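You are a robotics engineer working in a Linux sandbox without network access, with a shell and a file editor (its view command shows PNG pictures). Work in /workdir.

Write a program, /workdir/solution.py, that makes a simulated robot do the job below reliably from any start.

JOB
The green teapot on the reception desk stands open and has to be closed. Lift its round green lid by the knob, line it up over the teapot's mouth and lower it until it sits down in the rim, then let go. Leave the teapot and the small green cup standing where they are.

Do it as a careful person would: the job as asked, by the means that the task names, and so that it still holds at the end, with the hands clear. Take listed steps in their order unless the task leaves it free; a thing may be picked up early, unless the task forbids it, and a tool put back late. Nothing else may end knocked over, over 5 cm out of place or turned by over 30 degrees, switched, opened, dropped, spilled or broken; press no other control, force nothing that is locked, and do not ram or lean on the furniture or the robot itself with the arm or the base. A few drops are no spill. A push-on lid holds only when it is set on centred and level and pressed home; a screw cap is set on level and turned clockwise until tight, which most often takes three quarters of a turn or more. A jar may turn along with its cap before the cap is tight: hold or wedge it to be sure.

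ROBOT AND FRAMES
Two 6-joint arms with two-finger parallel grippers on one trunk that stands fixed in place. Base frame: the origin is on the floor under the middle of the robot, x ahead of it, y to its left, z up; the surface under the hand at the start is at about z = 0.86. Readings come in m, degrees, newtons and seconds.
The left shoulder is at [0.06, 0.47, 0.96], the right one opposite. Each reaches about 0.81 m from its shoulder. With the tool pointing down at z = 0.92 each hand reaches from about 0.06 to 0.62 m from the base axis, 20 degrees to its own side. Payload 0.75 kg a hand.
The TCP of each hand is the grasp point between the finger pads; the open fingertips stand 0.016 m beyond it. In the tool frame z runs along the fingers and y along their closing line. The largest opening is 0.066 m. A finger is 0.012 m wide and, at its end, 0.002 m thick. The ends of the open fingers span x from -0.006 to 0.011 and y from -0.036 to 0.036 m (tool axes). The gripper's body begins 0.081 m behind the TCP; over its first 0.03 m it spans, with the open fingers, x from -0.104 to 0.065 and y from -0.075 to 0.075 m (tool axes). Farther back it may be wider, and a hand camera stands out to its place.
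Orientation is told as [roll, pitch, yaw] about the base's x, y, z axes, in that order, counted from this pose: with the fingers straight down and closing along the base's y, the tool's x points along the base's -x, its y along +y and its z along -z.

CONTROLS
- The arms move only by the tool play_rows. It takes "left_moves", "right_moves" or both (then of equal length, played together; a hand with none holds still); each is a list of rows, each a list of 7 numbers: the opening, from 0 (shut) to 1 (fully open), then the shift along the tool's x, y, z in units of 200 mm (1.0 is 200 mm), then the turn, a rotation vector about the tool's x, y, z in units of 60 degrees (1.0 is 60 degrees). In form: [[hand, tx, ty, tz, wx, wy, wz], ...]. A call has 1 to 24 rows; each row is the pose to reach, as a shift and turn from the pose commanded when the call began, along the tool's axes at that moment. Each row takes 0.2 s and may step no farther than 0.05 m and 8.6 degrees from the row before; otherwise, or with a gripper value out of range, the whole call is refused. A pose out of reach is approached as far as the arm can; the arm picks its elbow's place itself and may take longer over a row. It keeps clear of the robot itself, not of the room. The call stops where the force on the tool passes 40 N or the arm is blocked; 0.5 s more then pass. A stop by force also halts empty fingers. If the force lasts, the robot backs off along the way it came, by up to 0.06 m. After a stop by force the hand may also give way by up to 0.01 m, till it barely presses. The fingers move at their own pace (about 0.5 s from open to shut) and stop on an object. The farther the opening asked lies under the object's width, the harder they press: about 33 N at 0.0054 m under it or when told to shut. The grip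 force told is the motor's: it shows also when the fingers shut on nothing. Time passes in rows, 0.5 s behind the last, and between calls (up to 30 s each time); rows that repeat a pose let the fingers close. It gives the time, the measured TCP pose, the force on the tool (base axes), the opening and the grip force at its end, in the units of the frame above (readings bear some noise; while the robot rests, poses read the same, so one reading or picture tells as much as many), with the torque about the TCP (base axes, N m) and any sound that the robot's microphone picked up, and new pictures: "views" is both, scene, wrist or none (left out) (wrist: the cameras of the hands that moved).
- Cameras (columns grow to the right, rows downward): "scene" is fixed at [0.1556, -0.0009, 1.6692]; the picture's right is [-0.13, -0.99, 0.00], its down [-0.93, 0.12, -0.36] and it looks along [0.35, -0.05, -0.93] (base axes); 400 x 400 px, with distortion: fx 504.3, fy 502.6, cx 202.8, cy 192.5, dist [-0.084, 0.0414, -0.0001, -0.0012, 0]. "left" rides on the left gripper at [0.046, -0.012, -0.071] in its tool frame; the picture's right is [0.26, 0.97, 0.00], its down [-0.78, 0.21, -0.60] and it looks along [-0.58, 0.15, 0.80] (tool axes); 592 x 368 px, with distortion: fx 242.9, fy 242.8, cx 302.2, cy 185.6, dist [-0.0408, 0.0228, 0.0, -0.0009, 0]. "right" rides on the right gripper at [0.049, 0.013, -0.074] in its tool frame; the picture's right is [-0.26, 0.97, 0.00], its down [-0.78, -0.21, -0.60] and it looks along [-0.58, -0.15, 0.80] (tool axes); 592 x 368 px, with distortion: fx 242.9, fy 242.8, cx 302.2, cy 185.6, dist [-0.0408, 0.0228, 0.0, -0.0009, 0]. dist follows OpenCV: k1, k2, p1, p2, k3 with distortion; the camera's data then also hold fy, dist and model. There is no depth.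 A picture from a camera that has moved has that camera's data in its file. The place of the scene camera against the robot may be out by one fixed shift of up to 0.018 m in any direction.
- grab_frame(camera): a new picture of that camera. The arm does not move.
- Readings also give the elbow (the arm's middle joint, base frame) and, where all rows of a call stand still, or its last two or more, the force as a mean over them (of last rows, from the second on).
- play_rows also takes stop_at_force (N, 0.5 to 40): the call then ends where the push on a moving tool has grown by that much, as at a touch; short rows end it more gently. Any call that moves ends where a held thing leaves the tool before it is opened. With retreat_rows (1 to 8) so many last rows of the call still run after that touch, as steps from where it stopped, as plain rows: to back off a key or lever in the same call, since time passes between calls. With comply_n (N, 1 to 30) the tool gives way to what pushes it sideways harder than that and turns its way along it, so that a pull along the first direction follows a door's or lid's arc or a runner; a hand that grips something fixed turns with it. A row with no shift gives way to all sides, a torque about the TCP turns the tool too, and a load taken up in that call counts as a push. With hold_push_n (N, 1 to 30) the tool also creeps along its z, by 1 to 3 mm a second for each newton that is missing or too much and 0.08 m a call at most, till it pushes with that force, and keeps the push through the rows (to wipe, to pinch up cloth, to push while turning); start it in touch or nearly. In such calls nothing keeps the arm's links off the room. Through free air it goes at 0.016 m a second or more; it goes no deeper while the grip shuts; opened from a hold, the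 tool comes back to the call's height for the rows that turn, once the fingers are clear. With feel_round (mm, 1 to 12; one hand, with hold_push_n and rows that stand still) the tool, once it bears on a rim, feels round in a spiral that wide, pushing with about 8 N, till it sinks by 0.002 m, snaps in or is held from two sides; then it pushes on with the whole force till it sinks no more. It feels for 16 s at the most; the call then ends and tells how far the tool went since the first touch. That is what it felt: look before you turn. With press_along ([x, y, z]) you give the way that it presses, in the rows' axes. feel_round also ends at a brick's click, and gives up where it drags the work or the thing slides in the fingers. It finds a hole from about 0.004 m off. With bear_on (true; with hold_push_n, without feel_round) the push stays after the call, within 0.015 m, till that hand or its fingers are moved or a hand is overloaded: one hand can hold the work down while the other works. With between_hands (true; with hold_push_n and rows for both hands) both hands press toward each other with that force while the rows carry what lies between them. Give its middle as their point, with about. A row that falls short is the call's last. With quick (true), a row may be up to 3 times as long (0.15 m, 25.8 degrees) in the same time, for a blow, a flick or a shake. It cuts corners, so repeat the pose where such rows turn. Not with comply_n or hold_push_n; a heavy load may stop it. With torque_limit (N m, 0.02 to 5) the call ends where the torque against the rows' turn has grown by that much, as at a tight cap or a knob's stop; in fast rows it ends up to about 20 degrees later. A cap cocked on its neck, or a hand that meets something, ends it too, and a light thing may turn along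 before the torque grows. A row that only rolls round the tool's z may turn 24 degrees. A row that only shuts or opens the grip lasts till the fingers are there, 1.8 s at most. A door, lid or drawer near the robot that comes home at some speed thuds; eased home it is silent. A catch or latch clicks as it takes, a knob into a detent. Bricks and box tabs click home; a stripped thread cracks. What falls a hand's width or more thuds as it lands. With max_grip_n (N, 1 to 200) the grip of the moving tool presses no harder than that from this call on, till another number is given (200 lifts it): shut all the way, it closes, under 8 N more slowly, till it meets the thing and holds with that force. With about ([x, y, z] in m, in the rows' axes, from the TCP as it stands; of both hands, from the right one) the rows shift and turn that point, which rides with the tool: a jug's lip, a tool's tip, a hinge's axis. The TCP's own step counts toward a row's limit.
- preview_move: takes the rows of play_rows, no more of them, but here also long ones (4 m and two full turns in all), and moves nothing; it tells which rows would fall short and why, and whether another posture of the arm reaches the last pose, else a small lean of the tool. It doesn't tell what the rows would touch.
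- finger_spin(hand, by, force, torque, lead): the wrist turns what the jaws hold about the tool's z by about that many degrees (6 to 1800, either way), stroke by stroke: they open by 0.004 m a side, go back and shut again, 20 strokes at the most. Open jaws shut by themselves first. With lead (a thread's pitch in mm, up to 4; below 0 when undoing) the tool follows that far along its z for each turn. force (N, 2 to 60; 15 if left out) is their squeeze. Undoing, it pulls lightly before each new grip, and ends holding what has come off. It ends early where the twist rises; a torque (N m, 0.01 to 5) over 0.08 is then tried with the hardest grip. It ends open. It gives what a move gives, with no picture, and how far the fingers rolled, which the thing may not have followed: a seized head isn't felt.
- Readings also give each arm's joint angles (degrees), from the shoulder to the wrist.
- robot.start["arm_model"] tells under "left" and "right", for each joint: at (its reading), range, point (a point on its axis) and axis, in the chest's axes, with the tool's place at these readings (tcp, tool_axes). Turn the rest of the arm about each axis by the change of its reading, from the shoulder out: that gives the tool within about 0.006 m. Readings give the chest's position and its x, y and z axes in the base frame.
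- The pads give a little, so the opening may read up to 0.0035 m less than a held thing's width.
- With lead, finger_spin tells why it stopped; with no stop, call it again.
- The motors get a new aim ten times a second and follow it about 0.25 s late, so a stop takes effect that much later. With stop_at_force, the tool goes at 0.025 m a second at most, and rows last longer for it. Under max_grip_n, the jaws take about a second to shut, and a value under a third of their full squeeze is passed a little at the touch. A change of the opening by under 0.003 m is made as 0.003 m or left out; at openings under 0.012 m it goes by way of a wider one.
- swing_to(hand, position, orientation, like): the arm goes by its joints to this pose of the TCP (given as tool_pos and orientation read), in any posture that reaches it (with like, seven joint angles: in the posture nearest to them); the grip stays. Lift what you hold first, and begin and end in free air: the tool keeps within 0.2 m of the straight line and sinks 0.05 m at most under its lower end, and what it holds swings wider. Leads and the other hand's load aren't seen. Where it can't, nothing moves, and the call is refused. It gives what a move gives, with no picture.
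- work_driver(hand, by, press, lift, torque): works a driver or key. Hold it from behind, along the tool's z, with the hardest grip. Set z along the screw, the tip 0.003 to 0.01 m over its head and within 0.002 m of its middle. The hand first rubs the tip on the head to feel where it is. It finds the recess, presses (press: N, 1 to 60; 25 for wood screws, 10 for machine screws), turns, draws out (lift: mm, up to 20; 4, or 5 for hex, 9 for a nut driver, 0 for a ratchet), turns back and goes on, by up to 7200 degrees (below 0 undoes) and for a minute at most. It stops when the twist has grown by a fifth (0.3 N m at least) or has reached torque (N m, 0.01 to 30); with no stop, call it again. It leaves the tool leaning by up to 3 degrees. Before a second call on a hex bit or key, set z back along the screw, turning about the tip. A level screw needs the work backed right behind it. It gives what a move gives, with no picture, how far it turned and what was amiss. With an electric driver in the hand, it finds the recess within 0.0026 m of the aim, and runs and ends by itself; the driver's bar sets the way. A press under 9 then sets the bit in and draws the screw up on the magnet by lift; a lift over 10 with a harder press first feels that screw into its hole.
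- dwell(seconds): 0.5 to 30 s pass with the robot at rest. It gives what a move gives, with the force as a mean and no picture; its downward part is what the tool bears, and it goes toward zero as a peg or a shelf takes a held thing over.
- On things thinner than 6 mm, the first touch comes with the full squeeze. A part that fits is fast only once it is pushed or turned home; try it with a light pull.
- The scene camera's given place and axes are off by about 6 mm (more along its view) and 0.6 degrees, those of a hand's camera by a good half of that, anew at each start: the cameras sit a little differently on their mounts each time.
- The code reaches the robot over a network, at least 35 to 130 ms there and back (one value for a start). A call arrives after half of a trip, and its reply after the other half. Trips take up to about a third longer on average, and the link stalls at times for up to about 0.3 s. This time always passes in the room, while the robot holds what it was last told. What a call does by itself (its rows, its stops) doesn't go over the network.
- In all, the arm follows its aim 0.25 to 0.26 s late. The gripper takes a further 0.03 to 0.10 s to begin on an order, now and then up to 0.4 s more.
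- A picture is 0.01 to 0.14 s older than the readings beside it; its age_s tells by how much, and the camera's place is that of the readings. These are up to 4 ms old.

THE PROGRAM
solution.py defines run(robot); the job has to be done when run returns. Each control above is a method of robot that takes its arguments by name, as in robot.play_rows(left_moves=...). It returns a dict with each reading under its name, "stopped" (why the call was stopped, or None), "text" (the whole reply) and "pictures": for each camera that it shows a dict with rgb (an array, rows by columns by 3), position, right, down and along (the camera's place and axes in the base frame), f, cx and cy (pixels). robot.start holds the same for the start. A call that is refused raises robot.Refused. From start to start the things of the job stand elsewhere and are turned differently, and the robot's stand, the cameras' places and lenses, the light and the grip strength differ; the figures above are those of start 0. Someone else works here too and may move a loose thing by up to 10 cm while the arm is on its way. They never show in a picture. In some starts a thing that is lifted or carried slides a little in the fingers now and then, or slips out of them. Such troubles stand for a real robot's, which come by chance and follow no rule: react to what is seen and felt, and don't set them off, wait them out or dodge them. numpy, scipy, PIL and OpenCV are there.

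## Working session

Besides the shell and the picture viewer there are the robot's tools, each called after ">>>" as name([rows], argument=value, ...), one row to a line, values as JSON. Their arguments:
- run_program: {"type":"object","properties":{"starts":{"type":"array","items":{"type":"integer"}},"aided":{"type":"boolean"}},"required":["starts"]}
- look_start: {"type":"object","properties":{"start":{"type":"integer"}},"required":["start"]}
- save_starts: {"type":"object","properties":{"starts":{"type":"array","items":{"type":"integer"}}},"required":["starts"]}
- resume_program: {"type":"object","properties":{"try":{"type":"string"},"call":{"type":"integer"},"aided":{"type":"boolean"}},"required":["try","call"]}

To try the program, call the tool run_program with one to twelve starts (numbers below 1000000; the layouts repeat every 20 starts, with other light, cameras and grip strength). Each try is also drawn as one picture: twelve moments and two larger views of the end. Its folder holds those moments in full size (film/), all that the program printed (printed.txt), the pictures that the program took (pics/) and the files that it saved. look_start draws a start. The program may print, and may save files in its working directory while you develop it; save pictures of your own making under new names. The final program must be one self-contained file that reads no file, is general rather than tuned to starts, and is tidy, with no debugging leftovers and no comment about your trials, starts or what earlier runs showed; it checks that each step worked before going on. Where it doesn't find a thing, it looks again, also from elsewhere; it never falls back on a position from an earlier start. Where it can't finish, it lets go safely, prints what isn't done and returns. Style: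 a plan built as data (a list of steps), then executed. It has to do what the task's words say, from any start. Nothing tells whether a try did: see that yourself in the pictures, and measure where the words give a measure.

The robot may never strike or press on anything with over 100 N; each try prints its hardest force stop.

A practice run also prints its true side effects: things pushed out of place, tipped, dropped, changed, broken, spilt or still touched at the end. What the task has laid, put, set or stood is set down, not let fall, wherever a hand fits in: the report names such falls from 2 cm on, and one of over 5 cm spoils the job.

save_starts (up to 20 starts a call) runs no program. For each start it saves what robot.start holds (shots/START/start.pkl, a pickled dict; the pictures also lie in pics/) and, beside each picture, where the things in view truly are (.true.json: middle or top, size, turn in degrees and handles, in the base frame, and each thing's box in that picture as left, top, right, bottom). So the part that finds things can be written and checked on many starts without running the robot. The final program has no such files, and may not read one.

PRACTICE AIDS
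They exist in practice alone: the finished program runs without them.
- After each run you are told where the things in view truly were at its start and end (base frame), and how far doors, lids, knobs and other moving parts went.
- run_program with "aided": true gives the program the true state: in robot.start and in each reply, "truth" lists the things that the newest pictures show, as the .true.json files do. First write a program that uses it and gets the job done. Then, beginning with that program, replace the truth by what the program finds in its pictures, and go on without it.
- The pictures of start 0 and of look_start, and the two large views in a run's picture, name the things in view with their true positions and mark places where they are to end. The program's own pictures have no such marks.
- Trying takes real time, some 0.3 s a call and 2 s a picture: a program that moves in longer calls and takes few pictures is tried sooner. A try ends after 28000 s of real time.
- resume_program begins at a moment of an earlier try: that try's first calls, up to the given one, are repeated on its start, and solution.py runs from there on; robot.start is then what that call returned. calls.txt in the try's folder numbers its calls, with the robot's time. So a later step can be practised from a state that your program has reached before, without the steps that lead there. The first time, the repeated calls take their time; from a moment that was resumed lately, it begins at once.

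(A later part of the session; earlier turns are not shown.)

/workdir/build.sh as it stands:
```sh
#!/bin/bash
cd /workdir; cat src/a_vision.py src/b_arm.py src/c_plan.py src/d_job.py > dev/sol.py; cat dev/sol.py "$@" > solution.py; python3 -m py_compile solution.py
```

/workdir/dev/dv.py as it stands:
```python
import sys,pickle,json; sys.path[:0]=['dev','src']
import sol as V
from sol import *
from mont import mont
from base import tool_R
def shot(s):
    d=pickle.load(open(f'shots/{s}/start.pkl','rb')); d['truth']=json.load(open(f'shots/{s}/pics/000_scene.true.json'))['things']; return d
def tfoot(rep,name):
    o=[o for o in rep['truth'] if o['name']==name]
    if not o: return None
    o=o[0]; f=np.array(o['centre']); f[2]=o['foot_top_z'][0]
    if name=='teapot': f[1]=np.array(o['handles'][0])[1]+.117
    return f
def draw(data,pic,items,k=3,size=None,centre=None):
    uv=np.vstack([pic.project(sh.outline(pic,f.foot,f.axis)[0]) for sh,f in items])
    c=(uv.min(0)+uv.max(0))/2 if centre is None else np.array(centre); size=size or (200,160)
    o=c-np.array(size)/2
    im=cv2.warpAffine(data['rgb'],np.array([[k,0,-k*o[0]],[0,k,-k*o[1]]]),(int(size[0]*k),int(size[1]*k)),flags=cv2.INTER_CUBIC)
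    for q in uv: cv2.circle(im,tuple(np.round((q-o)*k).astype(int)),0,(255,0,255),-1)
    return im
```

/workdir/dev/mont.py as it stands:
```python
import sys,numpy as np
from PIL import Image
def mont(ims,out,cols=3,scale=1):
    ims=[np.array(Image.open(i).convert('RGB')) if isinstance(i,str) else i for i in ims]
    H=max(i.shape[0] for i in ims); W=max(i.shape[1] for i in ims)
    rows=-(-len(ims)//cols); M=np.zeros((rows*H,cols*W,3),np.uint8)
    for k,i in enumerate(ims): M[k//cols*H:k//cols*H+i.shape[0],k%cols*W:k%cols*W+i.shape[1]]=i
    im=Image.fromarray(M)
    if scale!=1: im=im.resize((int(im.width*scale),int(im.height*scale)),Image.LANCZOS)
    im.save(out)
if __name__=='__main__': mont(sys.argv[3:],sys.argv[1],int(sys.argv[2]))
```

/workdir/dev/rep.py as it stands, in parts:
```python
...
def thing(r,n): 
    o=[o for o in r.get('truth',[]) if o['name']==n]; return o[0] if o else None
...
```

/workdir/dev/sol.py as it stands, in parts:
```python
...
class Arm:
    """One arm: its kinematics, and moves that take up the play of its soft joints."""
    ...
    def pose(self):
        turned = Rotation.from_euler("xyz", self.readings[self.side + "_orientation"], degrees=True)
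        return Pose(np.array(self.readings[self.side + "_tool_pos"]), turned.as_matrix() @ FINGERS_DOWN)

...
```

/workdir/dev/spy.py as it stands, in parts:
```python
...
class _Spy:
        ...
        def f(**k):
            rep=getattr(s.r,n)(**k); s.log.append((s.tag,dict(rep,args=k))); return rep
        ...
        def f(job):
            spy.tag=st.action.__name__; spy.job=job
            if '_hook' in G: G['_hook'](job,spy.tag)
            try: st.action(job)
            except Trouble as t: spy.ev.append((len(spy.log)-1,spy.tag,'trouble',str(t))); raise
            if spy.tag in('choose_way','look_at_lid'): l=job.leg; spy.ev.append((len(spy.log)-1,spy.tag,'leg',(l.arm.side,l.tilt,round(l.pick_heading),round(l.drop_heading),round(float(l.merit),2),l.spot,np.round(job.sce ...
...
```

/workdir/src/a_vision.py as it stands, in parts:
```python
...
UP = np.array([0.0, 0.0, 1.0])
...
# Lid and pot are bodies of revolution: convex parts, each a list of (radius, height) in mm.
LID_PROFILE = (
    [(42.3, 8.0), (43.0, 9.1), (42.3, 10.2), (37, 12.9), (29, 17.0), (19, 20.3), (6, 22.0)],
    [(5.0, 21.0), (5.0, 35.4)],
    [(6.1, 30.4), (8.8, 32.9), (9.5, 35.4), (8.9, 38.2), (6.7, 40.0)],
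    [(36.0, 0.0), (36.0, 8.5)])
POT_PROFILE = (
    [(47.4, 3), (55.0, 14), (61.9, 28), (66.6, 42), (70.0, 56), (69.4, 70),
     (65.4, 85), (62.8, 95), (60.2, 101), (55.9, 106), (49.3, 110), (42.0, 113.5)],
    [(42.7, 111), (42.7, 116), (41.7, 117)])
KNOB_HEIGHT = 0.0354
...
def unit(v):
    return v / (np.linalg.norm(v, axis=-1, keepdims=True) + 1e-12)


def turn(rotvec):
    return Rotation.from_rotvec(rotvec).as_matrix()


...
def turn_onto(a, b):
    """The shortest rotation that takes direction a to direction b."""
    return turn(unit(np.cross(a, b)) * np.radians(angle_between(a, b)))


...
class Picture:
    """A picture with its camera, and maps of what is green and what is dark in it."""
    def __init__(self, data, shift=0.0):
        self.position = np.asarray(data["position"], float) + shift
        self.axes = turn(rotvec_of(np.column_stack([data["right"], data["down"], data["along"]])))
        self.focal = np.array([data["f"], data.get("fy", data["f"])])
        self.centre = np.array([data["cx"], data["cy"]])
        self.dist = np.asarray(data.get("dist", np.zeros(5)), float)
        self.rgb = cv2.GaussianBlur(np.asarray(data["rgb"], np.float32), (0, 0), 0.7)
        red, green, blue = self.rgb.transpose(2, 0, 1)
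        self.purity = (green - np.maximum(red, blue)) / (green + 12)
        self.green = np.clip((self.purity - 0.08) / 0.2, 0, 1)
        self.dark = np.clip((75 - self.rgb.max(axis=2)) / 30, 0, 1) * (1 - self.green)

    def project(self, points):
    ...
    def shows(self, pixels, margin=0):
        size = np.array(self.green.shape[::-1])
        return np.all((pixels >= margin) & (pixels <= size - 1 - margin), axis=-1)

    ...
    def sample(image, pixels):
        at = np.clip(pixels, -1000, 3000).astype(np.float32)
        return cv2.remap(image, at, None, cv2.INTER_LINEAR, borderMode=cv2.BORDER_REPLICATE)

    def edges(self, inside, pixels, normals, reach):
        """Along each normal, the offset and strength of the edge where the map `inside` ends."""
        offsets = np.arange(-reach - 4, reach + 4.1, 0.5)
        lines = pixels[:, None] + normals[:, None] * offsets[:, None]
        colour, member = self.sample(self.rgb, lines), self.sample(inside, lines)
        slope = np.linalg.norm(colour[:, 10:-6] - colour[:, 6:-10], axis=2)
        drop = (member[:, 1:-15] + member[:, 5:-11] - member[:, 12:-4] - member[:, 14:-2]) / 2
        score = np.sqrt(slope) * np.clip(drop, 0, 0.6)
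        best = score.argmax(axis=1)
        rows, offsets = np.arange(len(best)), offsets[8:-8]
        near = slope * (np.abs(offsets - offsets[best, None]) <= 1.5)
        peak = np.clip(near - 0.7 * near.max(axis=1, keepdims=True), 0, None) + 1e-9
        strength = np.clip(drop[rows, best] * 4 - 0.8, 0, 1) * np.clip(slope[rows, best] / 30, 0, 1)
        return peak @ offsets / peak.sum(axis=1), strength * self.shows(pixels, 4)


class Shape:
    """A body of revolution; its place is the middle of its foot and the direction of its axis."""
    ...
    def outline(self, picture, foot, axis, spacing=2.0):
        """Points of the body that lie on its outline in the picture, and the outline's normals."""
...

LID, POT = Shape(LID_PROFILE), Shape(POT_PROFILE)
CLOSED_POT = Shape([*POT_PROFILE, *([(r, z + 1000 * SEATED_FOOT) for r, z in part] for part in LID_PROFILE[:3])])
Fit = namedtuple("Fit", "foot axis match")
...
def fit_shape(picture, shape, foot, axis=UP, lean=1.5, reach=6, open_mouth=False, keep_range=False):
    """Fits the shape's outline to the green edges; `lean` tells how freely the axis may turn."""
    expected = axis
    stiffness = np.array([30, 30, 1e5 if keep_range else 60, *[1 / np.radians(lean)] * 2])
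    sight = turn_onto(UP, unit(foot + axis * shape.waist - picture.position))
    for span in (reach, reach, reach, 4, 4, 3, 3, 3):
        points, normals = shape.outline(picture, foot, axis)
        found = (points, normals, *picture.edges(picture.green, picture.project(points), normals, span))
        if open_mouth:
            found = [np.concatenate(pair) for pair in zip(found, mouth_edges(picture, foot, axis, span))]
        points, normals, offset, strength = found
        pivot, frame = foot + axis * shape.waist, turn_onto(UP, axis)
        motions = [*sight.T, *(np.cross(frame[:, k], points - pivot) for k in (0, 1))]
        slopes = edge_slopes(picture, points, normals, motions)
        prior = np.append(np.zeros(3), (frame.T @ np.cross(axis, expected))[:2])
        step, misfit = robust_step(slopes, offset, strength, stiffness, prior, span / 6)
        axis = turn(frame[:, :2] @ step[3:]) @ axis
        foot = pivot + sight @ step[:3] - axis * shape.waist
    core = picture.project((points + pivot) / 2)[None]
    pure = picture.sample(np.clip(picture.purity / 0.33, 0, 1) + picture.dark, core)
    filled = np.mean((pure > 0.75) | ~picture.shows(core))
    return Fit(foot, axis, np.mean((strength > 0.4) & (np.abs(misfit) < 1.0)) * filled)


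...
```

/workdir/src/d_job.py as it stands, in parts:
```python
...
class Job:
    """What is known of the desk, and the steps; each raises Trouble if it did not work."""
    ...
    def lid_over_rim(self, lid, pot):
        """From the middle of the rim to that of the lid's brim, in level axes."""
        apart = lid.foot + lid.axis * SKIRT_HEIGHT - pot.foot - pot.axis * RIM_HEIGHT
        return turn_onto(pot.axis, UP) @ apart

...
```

View /workdir/pics/z.png

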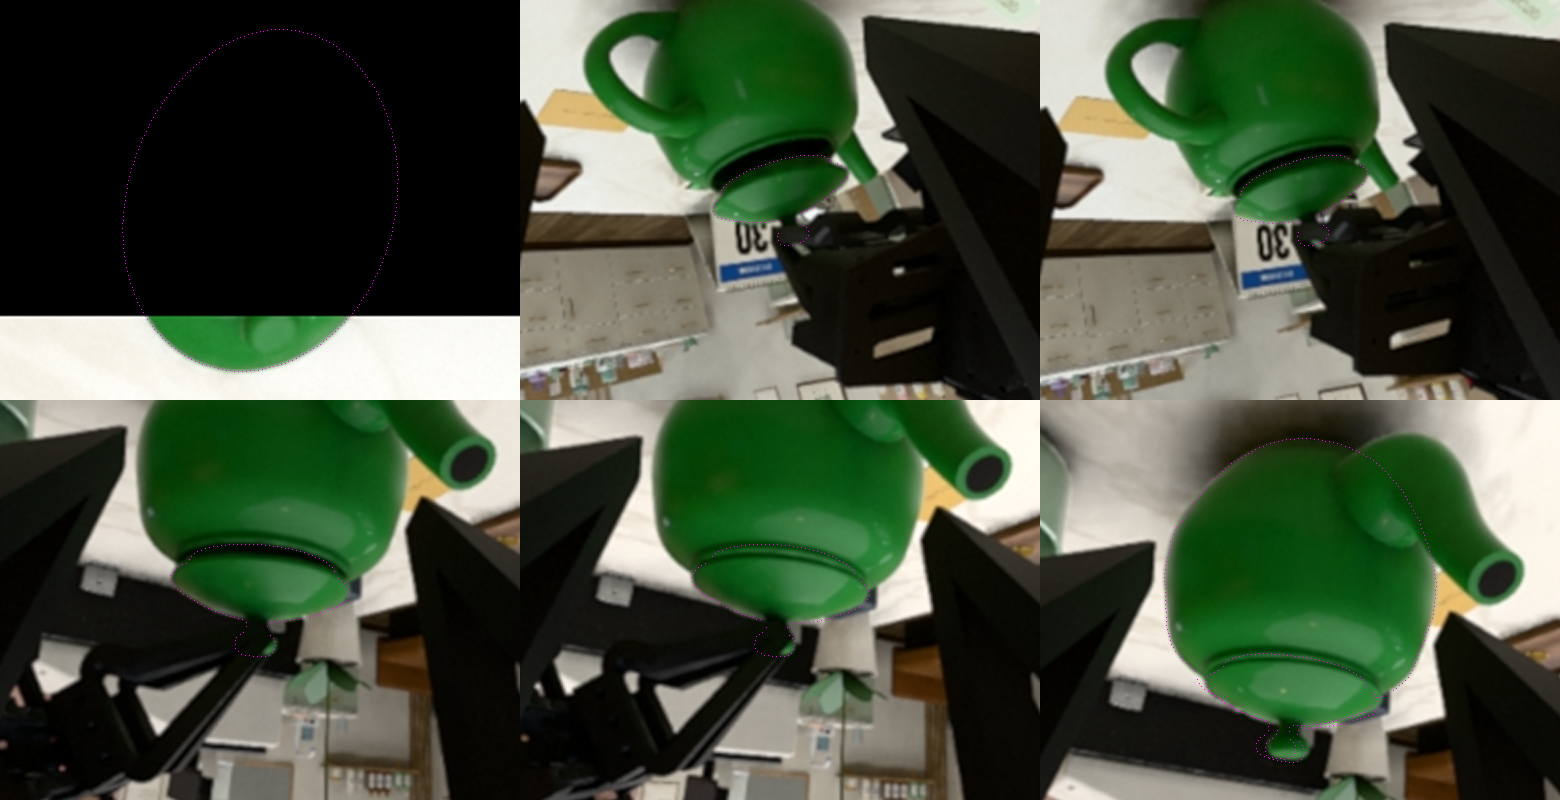

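```bash
cd /workdir && cat > dev/t10.py <<'E'
from rep import *
import glob
for run in sorted(sum([glob.glob(f'runs/{g}_*') for g in sys.argv[1:]],[])):
    L=pickle.load(open(f'{run}/log.pkl','rb')); E=pickle.load(open(f'{run}/ev.pkl','rb'))
    def rd(i):
        while 'left_tool_pos' not in L[i][1]: i-=1
        return dict(L[0][1],**L[i][1])
    s=run[5:]
    for e in E:
        i=e[0]
        if e[2]=='fit' and (e[1]=='lift_lid' or (e[1]=='reach_knob' and L[i+1][0]=='grip_knob')):
            a=Arm(None,L[i][1]['args']['camera'],rd(i)); f=Fit(*e[3][1]); s+=' %s%s'%(e[1][0],(f.foot+f.axis*KNOB_HEIGHT-a.pose.position)@a.pose.axes*1e3)
    print(s); s=''; done=set()
    for e in E:
        i=e[0]
        if e[2]=='off' and e[1]=='line_up' and i not in done:
            done.add(i); r=L[i][1]; c=np.array(thing(r,'teapot lid')['centre'])-tfoot(r,'teapot')-[0,0,.129]
            est=e[3][0]+(e[3][1]-UP)*.012
            d=(tfoot(r,'teapot')-list(r['pictures'].values())[0]['position'])*[1,1,0]; u=unit(d); v=np.cross(UP,u)
            s+=' %s%.2f%s'%(r['args']['camera'][0],np.linalg.norm(d),np.array([u,v,UP])@(c-est)*1e3)
    print('     ',s)
E
python3 dev/t10.py 008 009; python3 - <<'E'
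import sys,os; os.chdir('/workdir'); sys.path.insert(0,'dev')
from dv import *
ims=[]
for run,idx in(('009_start7',(14,17,37)),('009_start2',(17,))):
    L=pickle.load(open(f'runs/{run}/log.pkl','rb'))
    for i in idx:
        while not L[i][1].get('pictures'): i+=1
        ims.append(list(L[i][1]['pictures'].values())[0]['rgb'])
mont(ims,'pics/z.png',2); print('ok')
E
```

```text
008_start0 r[ 3.5 -0.5  7.9] l[3.5 0.1 7.4]
       l0.22[ 3.9  0.5 -0.2] l0.22[ 2.4  0.3 -0.4]
008_start1 r[2.  0.4 8.4] l[3.  0.2 7.7]
       r0.21[ 2.5 -0.5 -0.7] r0.21[ 2.9 -0.2 -0.7]
008_start4 r[ 3.6 -1.7 10.3] l[2.1 0.2 9.4]
       l0.22[ 3.   0.1 -0.5]
009_start11
      
009_start12 r[3.5 1.  8.3] l[3.7 0.4 7.6]
       r0.23[-0.3 -0.6  0.7] r0.23[ 1.3 -0.7 -0.5]
009_start17 r[3.5 2.3 8.1] l[3.  0.1 7.7] r[3.7 1.8 7.8] l[4.1 0.4 7.3]
       r0.29[-0.5 -0.6  0.6] r0.29[ 1.5  0.2 -0.5] r0.28[ 1.7 -0.8 -0.2] r0.28[ 1.4 -0.2 -0.6]
009_start19 r[ 3.2 -1.6  7.6] l[5.1 0.2 7.1]
       r0.23[ 5.6 -0.8 -1.8] r0.23[ 0.8 -0.1  0.7] r0.23[ 1.9 -0.4 -0.3]
009_start2 r[2.  0.2 8.7] l[ 2.4 -0.2  7.5]
       r0.24[ 2.4 -0.4 -0.4] r0.24[ 4.5  0.  -1.3]
009_start7 r[ 2.4 -0.7  9.8] l[ 2.3 -0.2  9.5] r[3.7 0.7 9.7] l[5.7 0.  9.2] r[ 2.  -0.4  7.9] l[0.9 0.3 6.6]
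       r0.28[-2.2  0.4  0.9] r0.28[-1.7  0.9  0.4]
ok
```

View /workdir/pics/z.png

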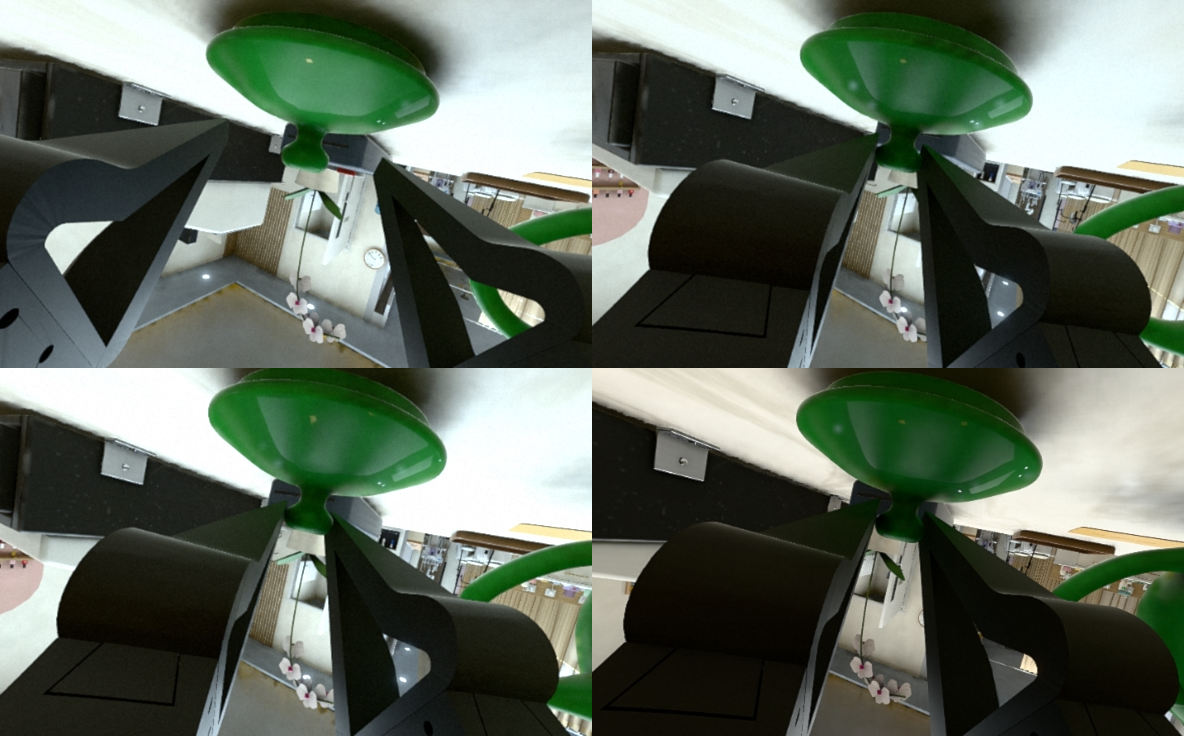

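```bash
cd /workdir && cat > dev/t11.py <<'E'
from rep import *
ims=[]
for run,k in(('009_start19',0),('009_start19',1),('009_start2',1),('009_start7',0),('008_start0',0),('009_start12',0)):
    L=pickle.load(open(f'runs/{run}/log.pkl','rb')); E=pickle.load(open(f'runs/{run}/ev.pkl','rb'))
    i=sorted({e[0] for e in E if e[1]=='line_up' and e[2]=='fit'})[k]
    data=list(L[i][1]['pictures'].values())[0]; pic=Picture(data); it=[]
    for e in E:
        if e[0]==i and e[2]=='fit': it.append((getattr(V,e[3][0]),Fit(*e[3][1]))); pic.position=e[3][2]
    ims.append(draw(data,pic,it,4,(130,110),pic.project(it[1][1].foot-UP*.015)))
mont(ims,'pics/z.png',3); print('ok')
E
python3 dev/t11.py
```

```text
ok
```

View /workdir/pics/z.png

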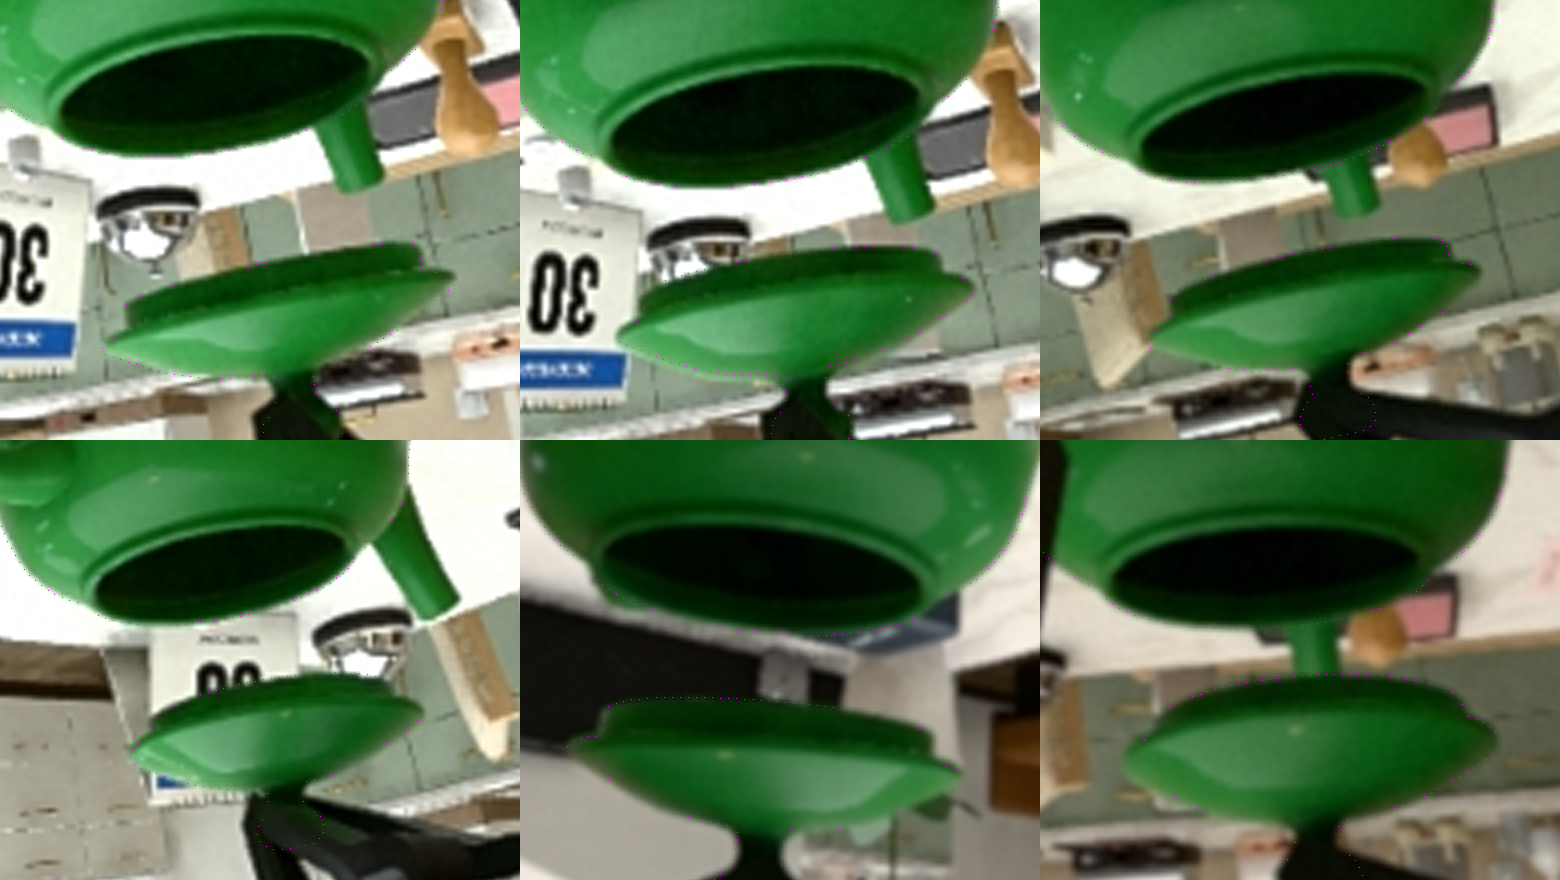

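```bash
cd /workdir && cat > dev/cal4.py <<'E'
from rep import *
import glob
from scipy.optimize import least_squares
F=[]
for run in sorted(glob.glob('runs/00[89]_*')+glob.glob('runs/01*_*')):
    try: L=pickle.load(open(f'{run}/log.pkl','rb')); E=pickle.load(open(f'{run}/ev.pkl','rb'))
    except Exception: continue
    for e in E:
        if e[2]=='fit' and e[3][0]=='LID' and e[1] in('line_up','reach_knob','lift_lid') and e[3][1][2]>.4:
            r=L[e[0]][1]; pic=Picture(list(r['pictures'].values())[0]); pic.position=e[3][2]; f=Fit(*e[3][1])
            P,n=LID.outline(pic,f.foot,f.axis); uv=pic.project(P); o,s=pic.edges(pic.green,uv,n,3)
            h=(P-f.foot)@f.axis
            ok=(s>.6)&((h<.023)|(e[1]=='reach_knob')); pic.rgb=pic.green=pic.dark=pic.purity=None
            F.append((pic,f,(uv+n*o[:,None])[ok],e[1],h[ok]))
print(len(F))
def prof(t):
    return ([(t[0],8.0),(43,t[1]),(t[2],t[3]),(37,t[4]),(29,t[5]),(19,t[6]),(6,t[7])],[(t[8],21),(t[8],35)],
            [(t[9],t[10]),(t[11],t[12]-2.5),(t[13],t[12]),(t[14],t[12]+2.8),(6.7,t[15])],[(t[16],t[17]),(t[18],8.5)])
t0=np.array([42.3,9.1,42.3,10.2,12.9,17,20.3,22,5,6.1,30.4,8.8,35.4,9.5,8.9,40,36,0,36])
def res(sh,fr,q):
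    pic,f,uv=fr[:3]; R=turn([q[3],q[4],0])@turn_onto(UP,f.axis); d=[]
    for part in sh.parts:
        px=pic.project(part@R.T+f.foot+q[:3]); c=cv2.convexHull(px.astype(np.float32),returnPoints=False)[:,0]; c=np.append(c,c[0])
        n=unit(np.diff(px[c],axis=0)[:,::-1]*[1,-1]); d.append((uv@n.T-np.sum(n*px[c[:-1]],1)).max(1))
    return np.min(d,0)
t=np.append(t0,0); Q=[np.zeros(5) for _ in F]
for it in range(7):
    S=[Shape(prof(t+.05*v)) for v in np.vstack([np.zeros(20),np.eye(20)[:19]])]
    H=np.eye(20)*3.; g=-3*(t-np.append(t0,0)); rs=[]; K=[]
    for fr,q in zip(F,Q):
        r0=res(S[0],fr,q); r=r0-t[19]; w=1/(1+(r/.6)**2)
        A=np.column_stack([(res(S[0],fr,q+v)-r0)/v.sum() for v in np.diag([5e-5]*3+[1e-3]*2)])
        B=np.column_stack([(res(s,fr,q)-r0)/.05 for s in S[1:]]+[-np.ones(len(r))])
        M=np.linalg.solve((A.T*w)@A+np.diag([0,0,0,100,100]),A.T*w); Bp=B-A@(M@B); rp=r-A@(M@r)
        H+=(Bp.T*w)@Bp; g-=(Bp.T*w)@rp; K.append((M@r,M@B)); rs.append(np.median(abs(r)))
    dt=np.linalg.solve(H,g); t+=dt
    for q,(a,b) in zip(Q,K): q-=a+b@dt
    print('%.3f %.3f'%(np.mean([x for x,f in zip(rs,F) if f[3]=='line_up']),np.mean([x for x,f in zip(rs,F) if f[3]!='line_up'])),t)
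print([[ (round(float(a),1),round(float(b),1)) for a,b in p] for p in prof(t)],t[19])
print(np.array([unit(f[1].foot-f[0].position)@q[:3]*1e3 for f,q in zip(F,Q) if f[3]=='line_up']))
E
time python3 dev/cal4.py
```

```text
64
0.309 0.273 [42.3  9.2 42.8  9.7 12.8 16.8 20.2 22.5  4.9  5.8 30.2  8.9 35.7  9.5  8.8 40.  36.3  0.5 36.4  0.3]
0.257 0.225 [42.4  9.1 42.9  9.7 12.8 17.  20.4 22.9  5.   5.8 30.   9.1 35.8  9.6  8.8 40.1 36.5  0.6 36.5  0.1]
0.242 0.190 [42.4  9.1 42.9  9.8 12.8 17.  20.5 23.1  5.   5.8 29.9  9.3 36.   9.6  8.8 40.2 36.6  0.7 36.5  0.1]
0.245 0.183 [42.5  9.  42.9  9.8 12.9 17.  20.5 23.2  5.   5.8 29.7  9.3 36.   9.6  8.8 40.1 36.6  0.7 36.4  0. ]
0.243 0.185 [42.5  9.  42.9  9.8 12.8 17.  20.5 23.2  5.   5.8 29.7  9.4 36.   9.6  8.8 40.1 36.7  0.8 36.4  0. ]
0.245 0.181 [42.5  9.  42.9  9.8 12.5 17.  20.5 23.2  5.   5.9 29.6  9.4 36.   9.6  8.8 40.1 36.8  0.8 36.4 -0. ]
0.245 0.181 [42.5  9.  42.9  9.8 12.9 17.  20.6 23.2  5.   5.9 29.6  9.4 36.   9.7  8.8 40.1 36.8  0.8 36.4 -0. ]
[[(42.5, 8.0), (43.0, 9.0), (42.9, 9.8), (37.0, 12.9), (29.0, 17.0), (19.0, 20.6), (6.0, 23.2)], [(5.0, 21.0), (5.0, 35.0)], [(5.9, 29.6), (9.4, 33.5), (9.7, 36.0), (8.8, 38.8), (6.7, 40.1)], [(36.8, 0.8), (36.4, 8.5)]] -0.010306885429598211
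[ 0.1  0.2  2.1  1.6  2.   1.5  0.9  0.1  1.1 -1.8  1.5  2.4  1.6  1.6  2.6  2.6  2.2  1.3]
real	0m6.633s
user	0m6.722s
sys	0m0.095s
```

```bash
cd /workdir && python3 - <<'E'
p='src/a_vision.py'; s=open(p).read()
a=s.index("LID_PROFILE = ("); b=s.index("POT_PROFILE = (")
s=s[:a]+'''LID_PROFILE = (
    [(42.5, 8.0), (43.0, 9.0), (42.8, 9.8), (37, 12.9), (29, 17.0), (19, 20.6), (6, 23.2)],
    [(5.0, 21.0), (5.0, 35.4)],
    [(5.9, 29.6), (9.3, 33.3), (9.6, 35.8), (8.8, 38.6), (6.7, 40.1)],
    [(36.6, 0.7), (36.5, 8.5)])
'''+s[b:]
s=s.replace("        self.dark = np.clip(","        self.lit_green = self.green * np.maximum(np.log(green + 10) - 3, 0)\n        self.dark = np.clip(")
s=s.replace('''        colour, member = self.sample(self.rgb, lines), self.sample(inside, lines)
''','''        colour, member = self.sample(self.rgb, lines), self.sample(inside, lines)
        beyond = np.minimum(member[:, 10:-6], member[:, 12:-4]) + np.minimum(member[:, 11:-5], member[:, 14:-2])
''')
s=s.replace("drop = (member[:, 1:-15] + member[:, 5:-11] - member[:, 12:-4] - member[:, 14:-2]) / 2","drop = (member[:, 1:-15] + member[:, 5:-11] - beyond) / 2")
s=s.replace("LID, POT = Shape(LID_PROFILE), Shape(POT_PROFILE)\n","LID, DOME, POT = Shape(LID_PROFILE), Shape(LID_PROFILE[:3]), Shape(POT_PROFILE)\n")
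s=s.replace('''    expected = axis
''','''    expected, inside = axis, picture.lit_green if shape is DOME else picture.green
''')
s=s.replace("*picture.edges(picture.green, picture.project(points), normals, span))","*picture.edges(inside, picture.project(points), normals, span))")
s=s.replace('''    return Fit(foot, axis, np.mean((strength > 0.4) & (np.abs(misfit) < 1.0)) * filled)''','''    in_view = max(np.mean(picture.shows(picture.project(points), 4)), 0.6)
    return Fit(foot, axis, np.mean((strength > 0.4) & (np.abs(misfit) < 1.0)) * filled / in_view)''')
open(p,'w').write(s)
E
bash build.sh dev/spy.py; cat > dev/t12.py <<'E'
from rep import *
import glob
verbose=sys.argv[1]=='v'; A=[];B=[]
for run in sorted(sum([glob.glob(f'runs/{g}_*') for g in sys.argv[2:]],[])):
    L=pickle.load(open(f'{run}/log.pkl','rb')); E=pickle.load(open(f'{run}/ev.pkl','rb')); done=set(); s=run[5:]+' '
    for e in E:
        i=e[0]
        if e[2]!='fit' or e[1] not in('line_up','seat_lid') or i in done or e[3][0] not in('LID','DOME'): continue
        done.add(i); r=L[i][1]; pic=Picture(list(r['pictures'].values())[0]); pic.position=e[3][2]; f=Fit(*e[3][1])
        if not thing(r,'teapot lid'): continue
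        c=np.array(thing(r,'teapot lid')['centre'])-tfoot(r,'teapot')-[0,0,.129]
        if c[2]>.025:
            p=[Fit(*x[3][1]) for x in E if x[0]==i and x[2]=='fit' and x[3][0]=='POT'][0]
            pot=fit_shape(pic,POT,p.foot,p.axis,open_mouth=True); l=fit_shape(pic,LID,f.foot,f.axis,lean=3)
            u=unit((pot.foot-pic.position)*[1,1,0]); M=np.array([u,np.cross(UP,u),UP])
        else:
            foot,axis=e[3][3][:2]; tf=pot.foot+turn_onto(UP,pot.axis)@(c+[0,0,.109]); w=unit(tf-pic.position)
            l=fit_shape(pic,DOME,foot+w*(w@(tf-foot)),axis,lean=.3,reach=4,keep_range=True)
        est=Job.lid_over_rim(None,l,pot)+(turn_onto(pot.axis,UP)@l.axis-UP)*.012; err=M@(c-est)*1e3
        if c[2]>.025: A.append(err); s+=' %.1f'%err[0]
        else: B.append([*err[1:],l.match]); s+=' (%d: %.1f %.1f m%.2f)'%(c[2]*1e3,*err[1:],l.match)
    if verbose: print(s)
np.set_printoptions(precision=2); print('hover',len(A),np.mean(A,0),np.std(A,0),'track',np.mean(B,0),np.std(B,0),np.min(B,0),np.max(B,0))
E
python3 dev/t12.py v 008 009
```

```text
008_start0  3.7 2.7 (17: 1.0 -0.8 m0.66) (13: 1.0 -1.1 m0.67) (5: 0.5 -1.1 m0.68) (1: -0.4 -1.3 m0.62) (0: -1.3 -1.6 m0.54) (0: -1.5 -1.5 m0.47) (0: -2.1 -1.4 m0.47)
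008_start1  1.0 1.6 (11: -0.1 -0.7 m0.52) (15: -0.5 -0.7 m0.54) (10: -0.2 -1.3 m0.55) (5: -0.5 -0.1 m0.60) (1: -1.1 -0.4 m0.57) (0: -0.7 -0.8 m0.52)
008_start4  2.4 (13: 1.2 -0.7 m0.68) (8: 1.3 -0.2 m0.66) (0: -0.1 0.2 m0.22)
009_start11 
009_start12  -1.9 0.9 (17: -0.2 0.3 m0.59) (13: -0.4 -0.0 m0.68) (9: -0.4 0.1 m0.61) (3: 0.0 -0.1 m0.68) (0: -0.1 -0.9 m0.58)
009_start17  -0.7 0.4 (17: -0.3 -0.0 m0.54) (15: -0.8 -0.5 m0.49) (10: -0.4 -0.9 m0.39) 1.4 0.6 (17: 0.1 -0.5 m0.53) (11: 0.1 -0.3 m0.51) (4: -1.2 -0.0 m0.67) (1: -0.7 -0.7 m0.53)
009_start19  4.0 0.3 1.5 (13: -0.2 -0.4 m0.59) (7: 0.2 0.0 m0.53) (2: 0.4 -0.9 m0.65) (1: -0.0 -0.1 m0.64) (0: 0.1 -0.7 m0.65)
009_start2  1.0 4.4 (19: 0.0 -0.0 m0.55) (13: -0.4 -0.3 m0.55) (7: 0.3 -0.6 m0.66) (1: 0.1 -0.8 m0.64) (1: -0.8 -0.3 m0.53) (0: -0.7 -1.1 m0.58)
009_start7  -2.8 -1.8 (13: -0.6 -0.8 m0.49) (8: -0.7 -0.4 m0.68) (3: -0.3 0.0 m0.70) (1: 0.1 -0.2 m0.60)
hover 18 [ 1.05 -0.11  0.1 ] [1.94 0.48 0.63] track [-0.24 -0.55  0.58] [0.66 0.49 0.09] [-2.08 -1.63  0.22] [1.26 0.31 0.7 ]
```

```bash
cd /workdir && cat > dev/t13.py <<'E'
from rep import *
import glob
def load(gs):
  D=[]
  for run in sorted(sum([glob.glob(f'runs/{g}_*') for g in gs],[])):
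    L=pickle.load(open(f'{run}/log.pkl','rb')); E=pickle.load(open(f'{run}/ev.pkl','rb')); done=set()
    for e in E:
        i=e[0]
        if e[2]!='fit' or e[1] not in('line_up','seat_lid') or i in done or e[3][0] not in('LID','DOME'): continue
        r=L[i][1]; data=list(r['pictures'].values())[0]; f=Fit(*e[3][1])
        if np.linalg.norm(f.foot-e[3][2])<.15 or not thing(r,'teapot lid'): continue
        done.add(i); c=np.array(thing(r,'teapot lid')['centre'])-tfoot(r,'teapot')-[0,0,.129]
        if c[2]>.03: pd=(data,e[3][2],[Fit(*x[3][1]) for x in E if x[0]<=i and x[2]=='fit' and x[3][0]=='POT'][-1])
        if c[2]>.0105: D.append((run[5:],data,e[3][2],f,c,pd))
  return D
def P(data,pos): p=Picture(data); p.position=pos; return p
def errs(D,shapes):
    out=[]; last=None
    for run,data,pos,f,c,pd in D:
        if pd is not last: pot=fit_shape(P(*pd[:2]),V.POT,pd[2].foot,pd[2].axis,open_mouth=True); last=pd
        pic=P(data,pos); u=unit((pot.foot-pic.position)*[1,1,0]); row=[c[2]*1e3]
        for sh in shapes:
            l=fit_shape(pic,getattr(V,sh),f.foot,f.axis,lean=3,reach=4)
            row.append(u@(c-Job.lid_over_rim(None,l,pot)-(turn_onto(pot.axis,UP)@l.axis-UP)*.012)*1e3)
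        out.append(row)
    return np.array(out)
if __name__=='__main__':
    D=load(sys.argv[1:]); R=errs(D,('LID','DOME'))
    for run in sorted({d[0] for d in D}): print(run,*[r for r,d in zip(R,D) if d[0]==run])
    for m in(R[:,0]>30,R[:,0]<=30): print(R[m].mean(0),R[m].std(0))
E
python3 dev/t13.py 008 009
```

```text
008_start0 [43.   3.5  3.9] [44.   2.7 -1.1] [17.   2.9  4.4] [13.   2.4  3.5]
008_start1 [47.  1. -0.] [47.   1.6  1.7] [12.   2.   0.6] [15.   1.4  2.8]
008_start4 [38.   2.4  2.8] [13.   2.2  1.6]
009_start12 [45.  -1.8  0.1] [46.   0.8  2.4] [17.  -1.4  0.6] [13.  -0.8  0.8]
009_start17 [39.  -0.6  4.5] [47.   0.2 -0.1] [17.  -1.2  4.9] [16.  -2.1  3.5] [45.   2.3  2.4] [44.   0.6  5.9] [17.   2.2  7.2] [11.  -1.   7.5]
009_start19 [51.   3.9  4.8] [45.   0.3  3.1] [46.   1.5  3.9] [13.   1.4  2. ]
009_start2 [47.  1. 10.] [46.   4.3 10.2] [19.  -1.7  2.3] [13.   0.2  3.1]
009_start7 [49.  -2.7 -0.6] [45.  -1.8  4.1] [14.   1.2  3.1]
[45.2  1.1  3.2] [3.  1.9 3.1]
[14.7  0.5  3.2] [2.3 1.7 2.1]
```

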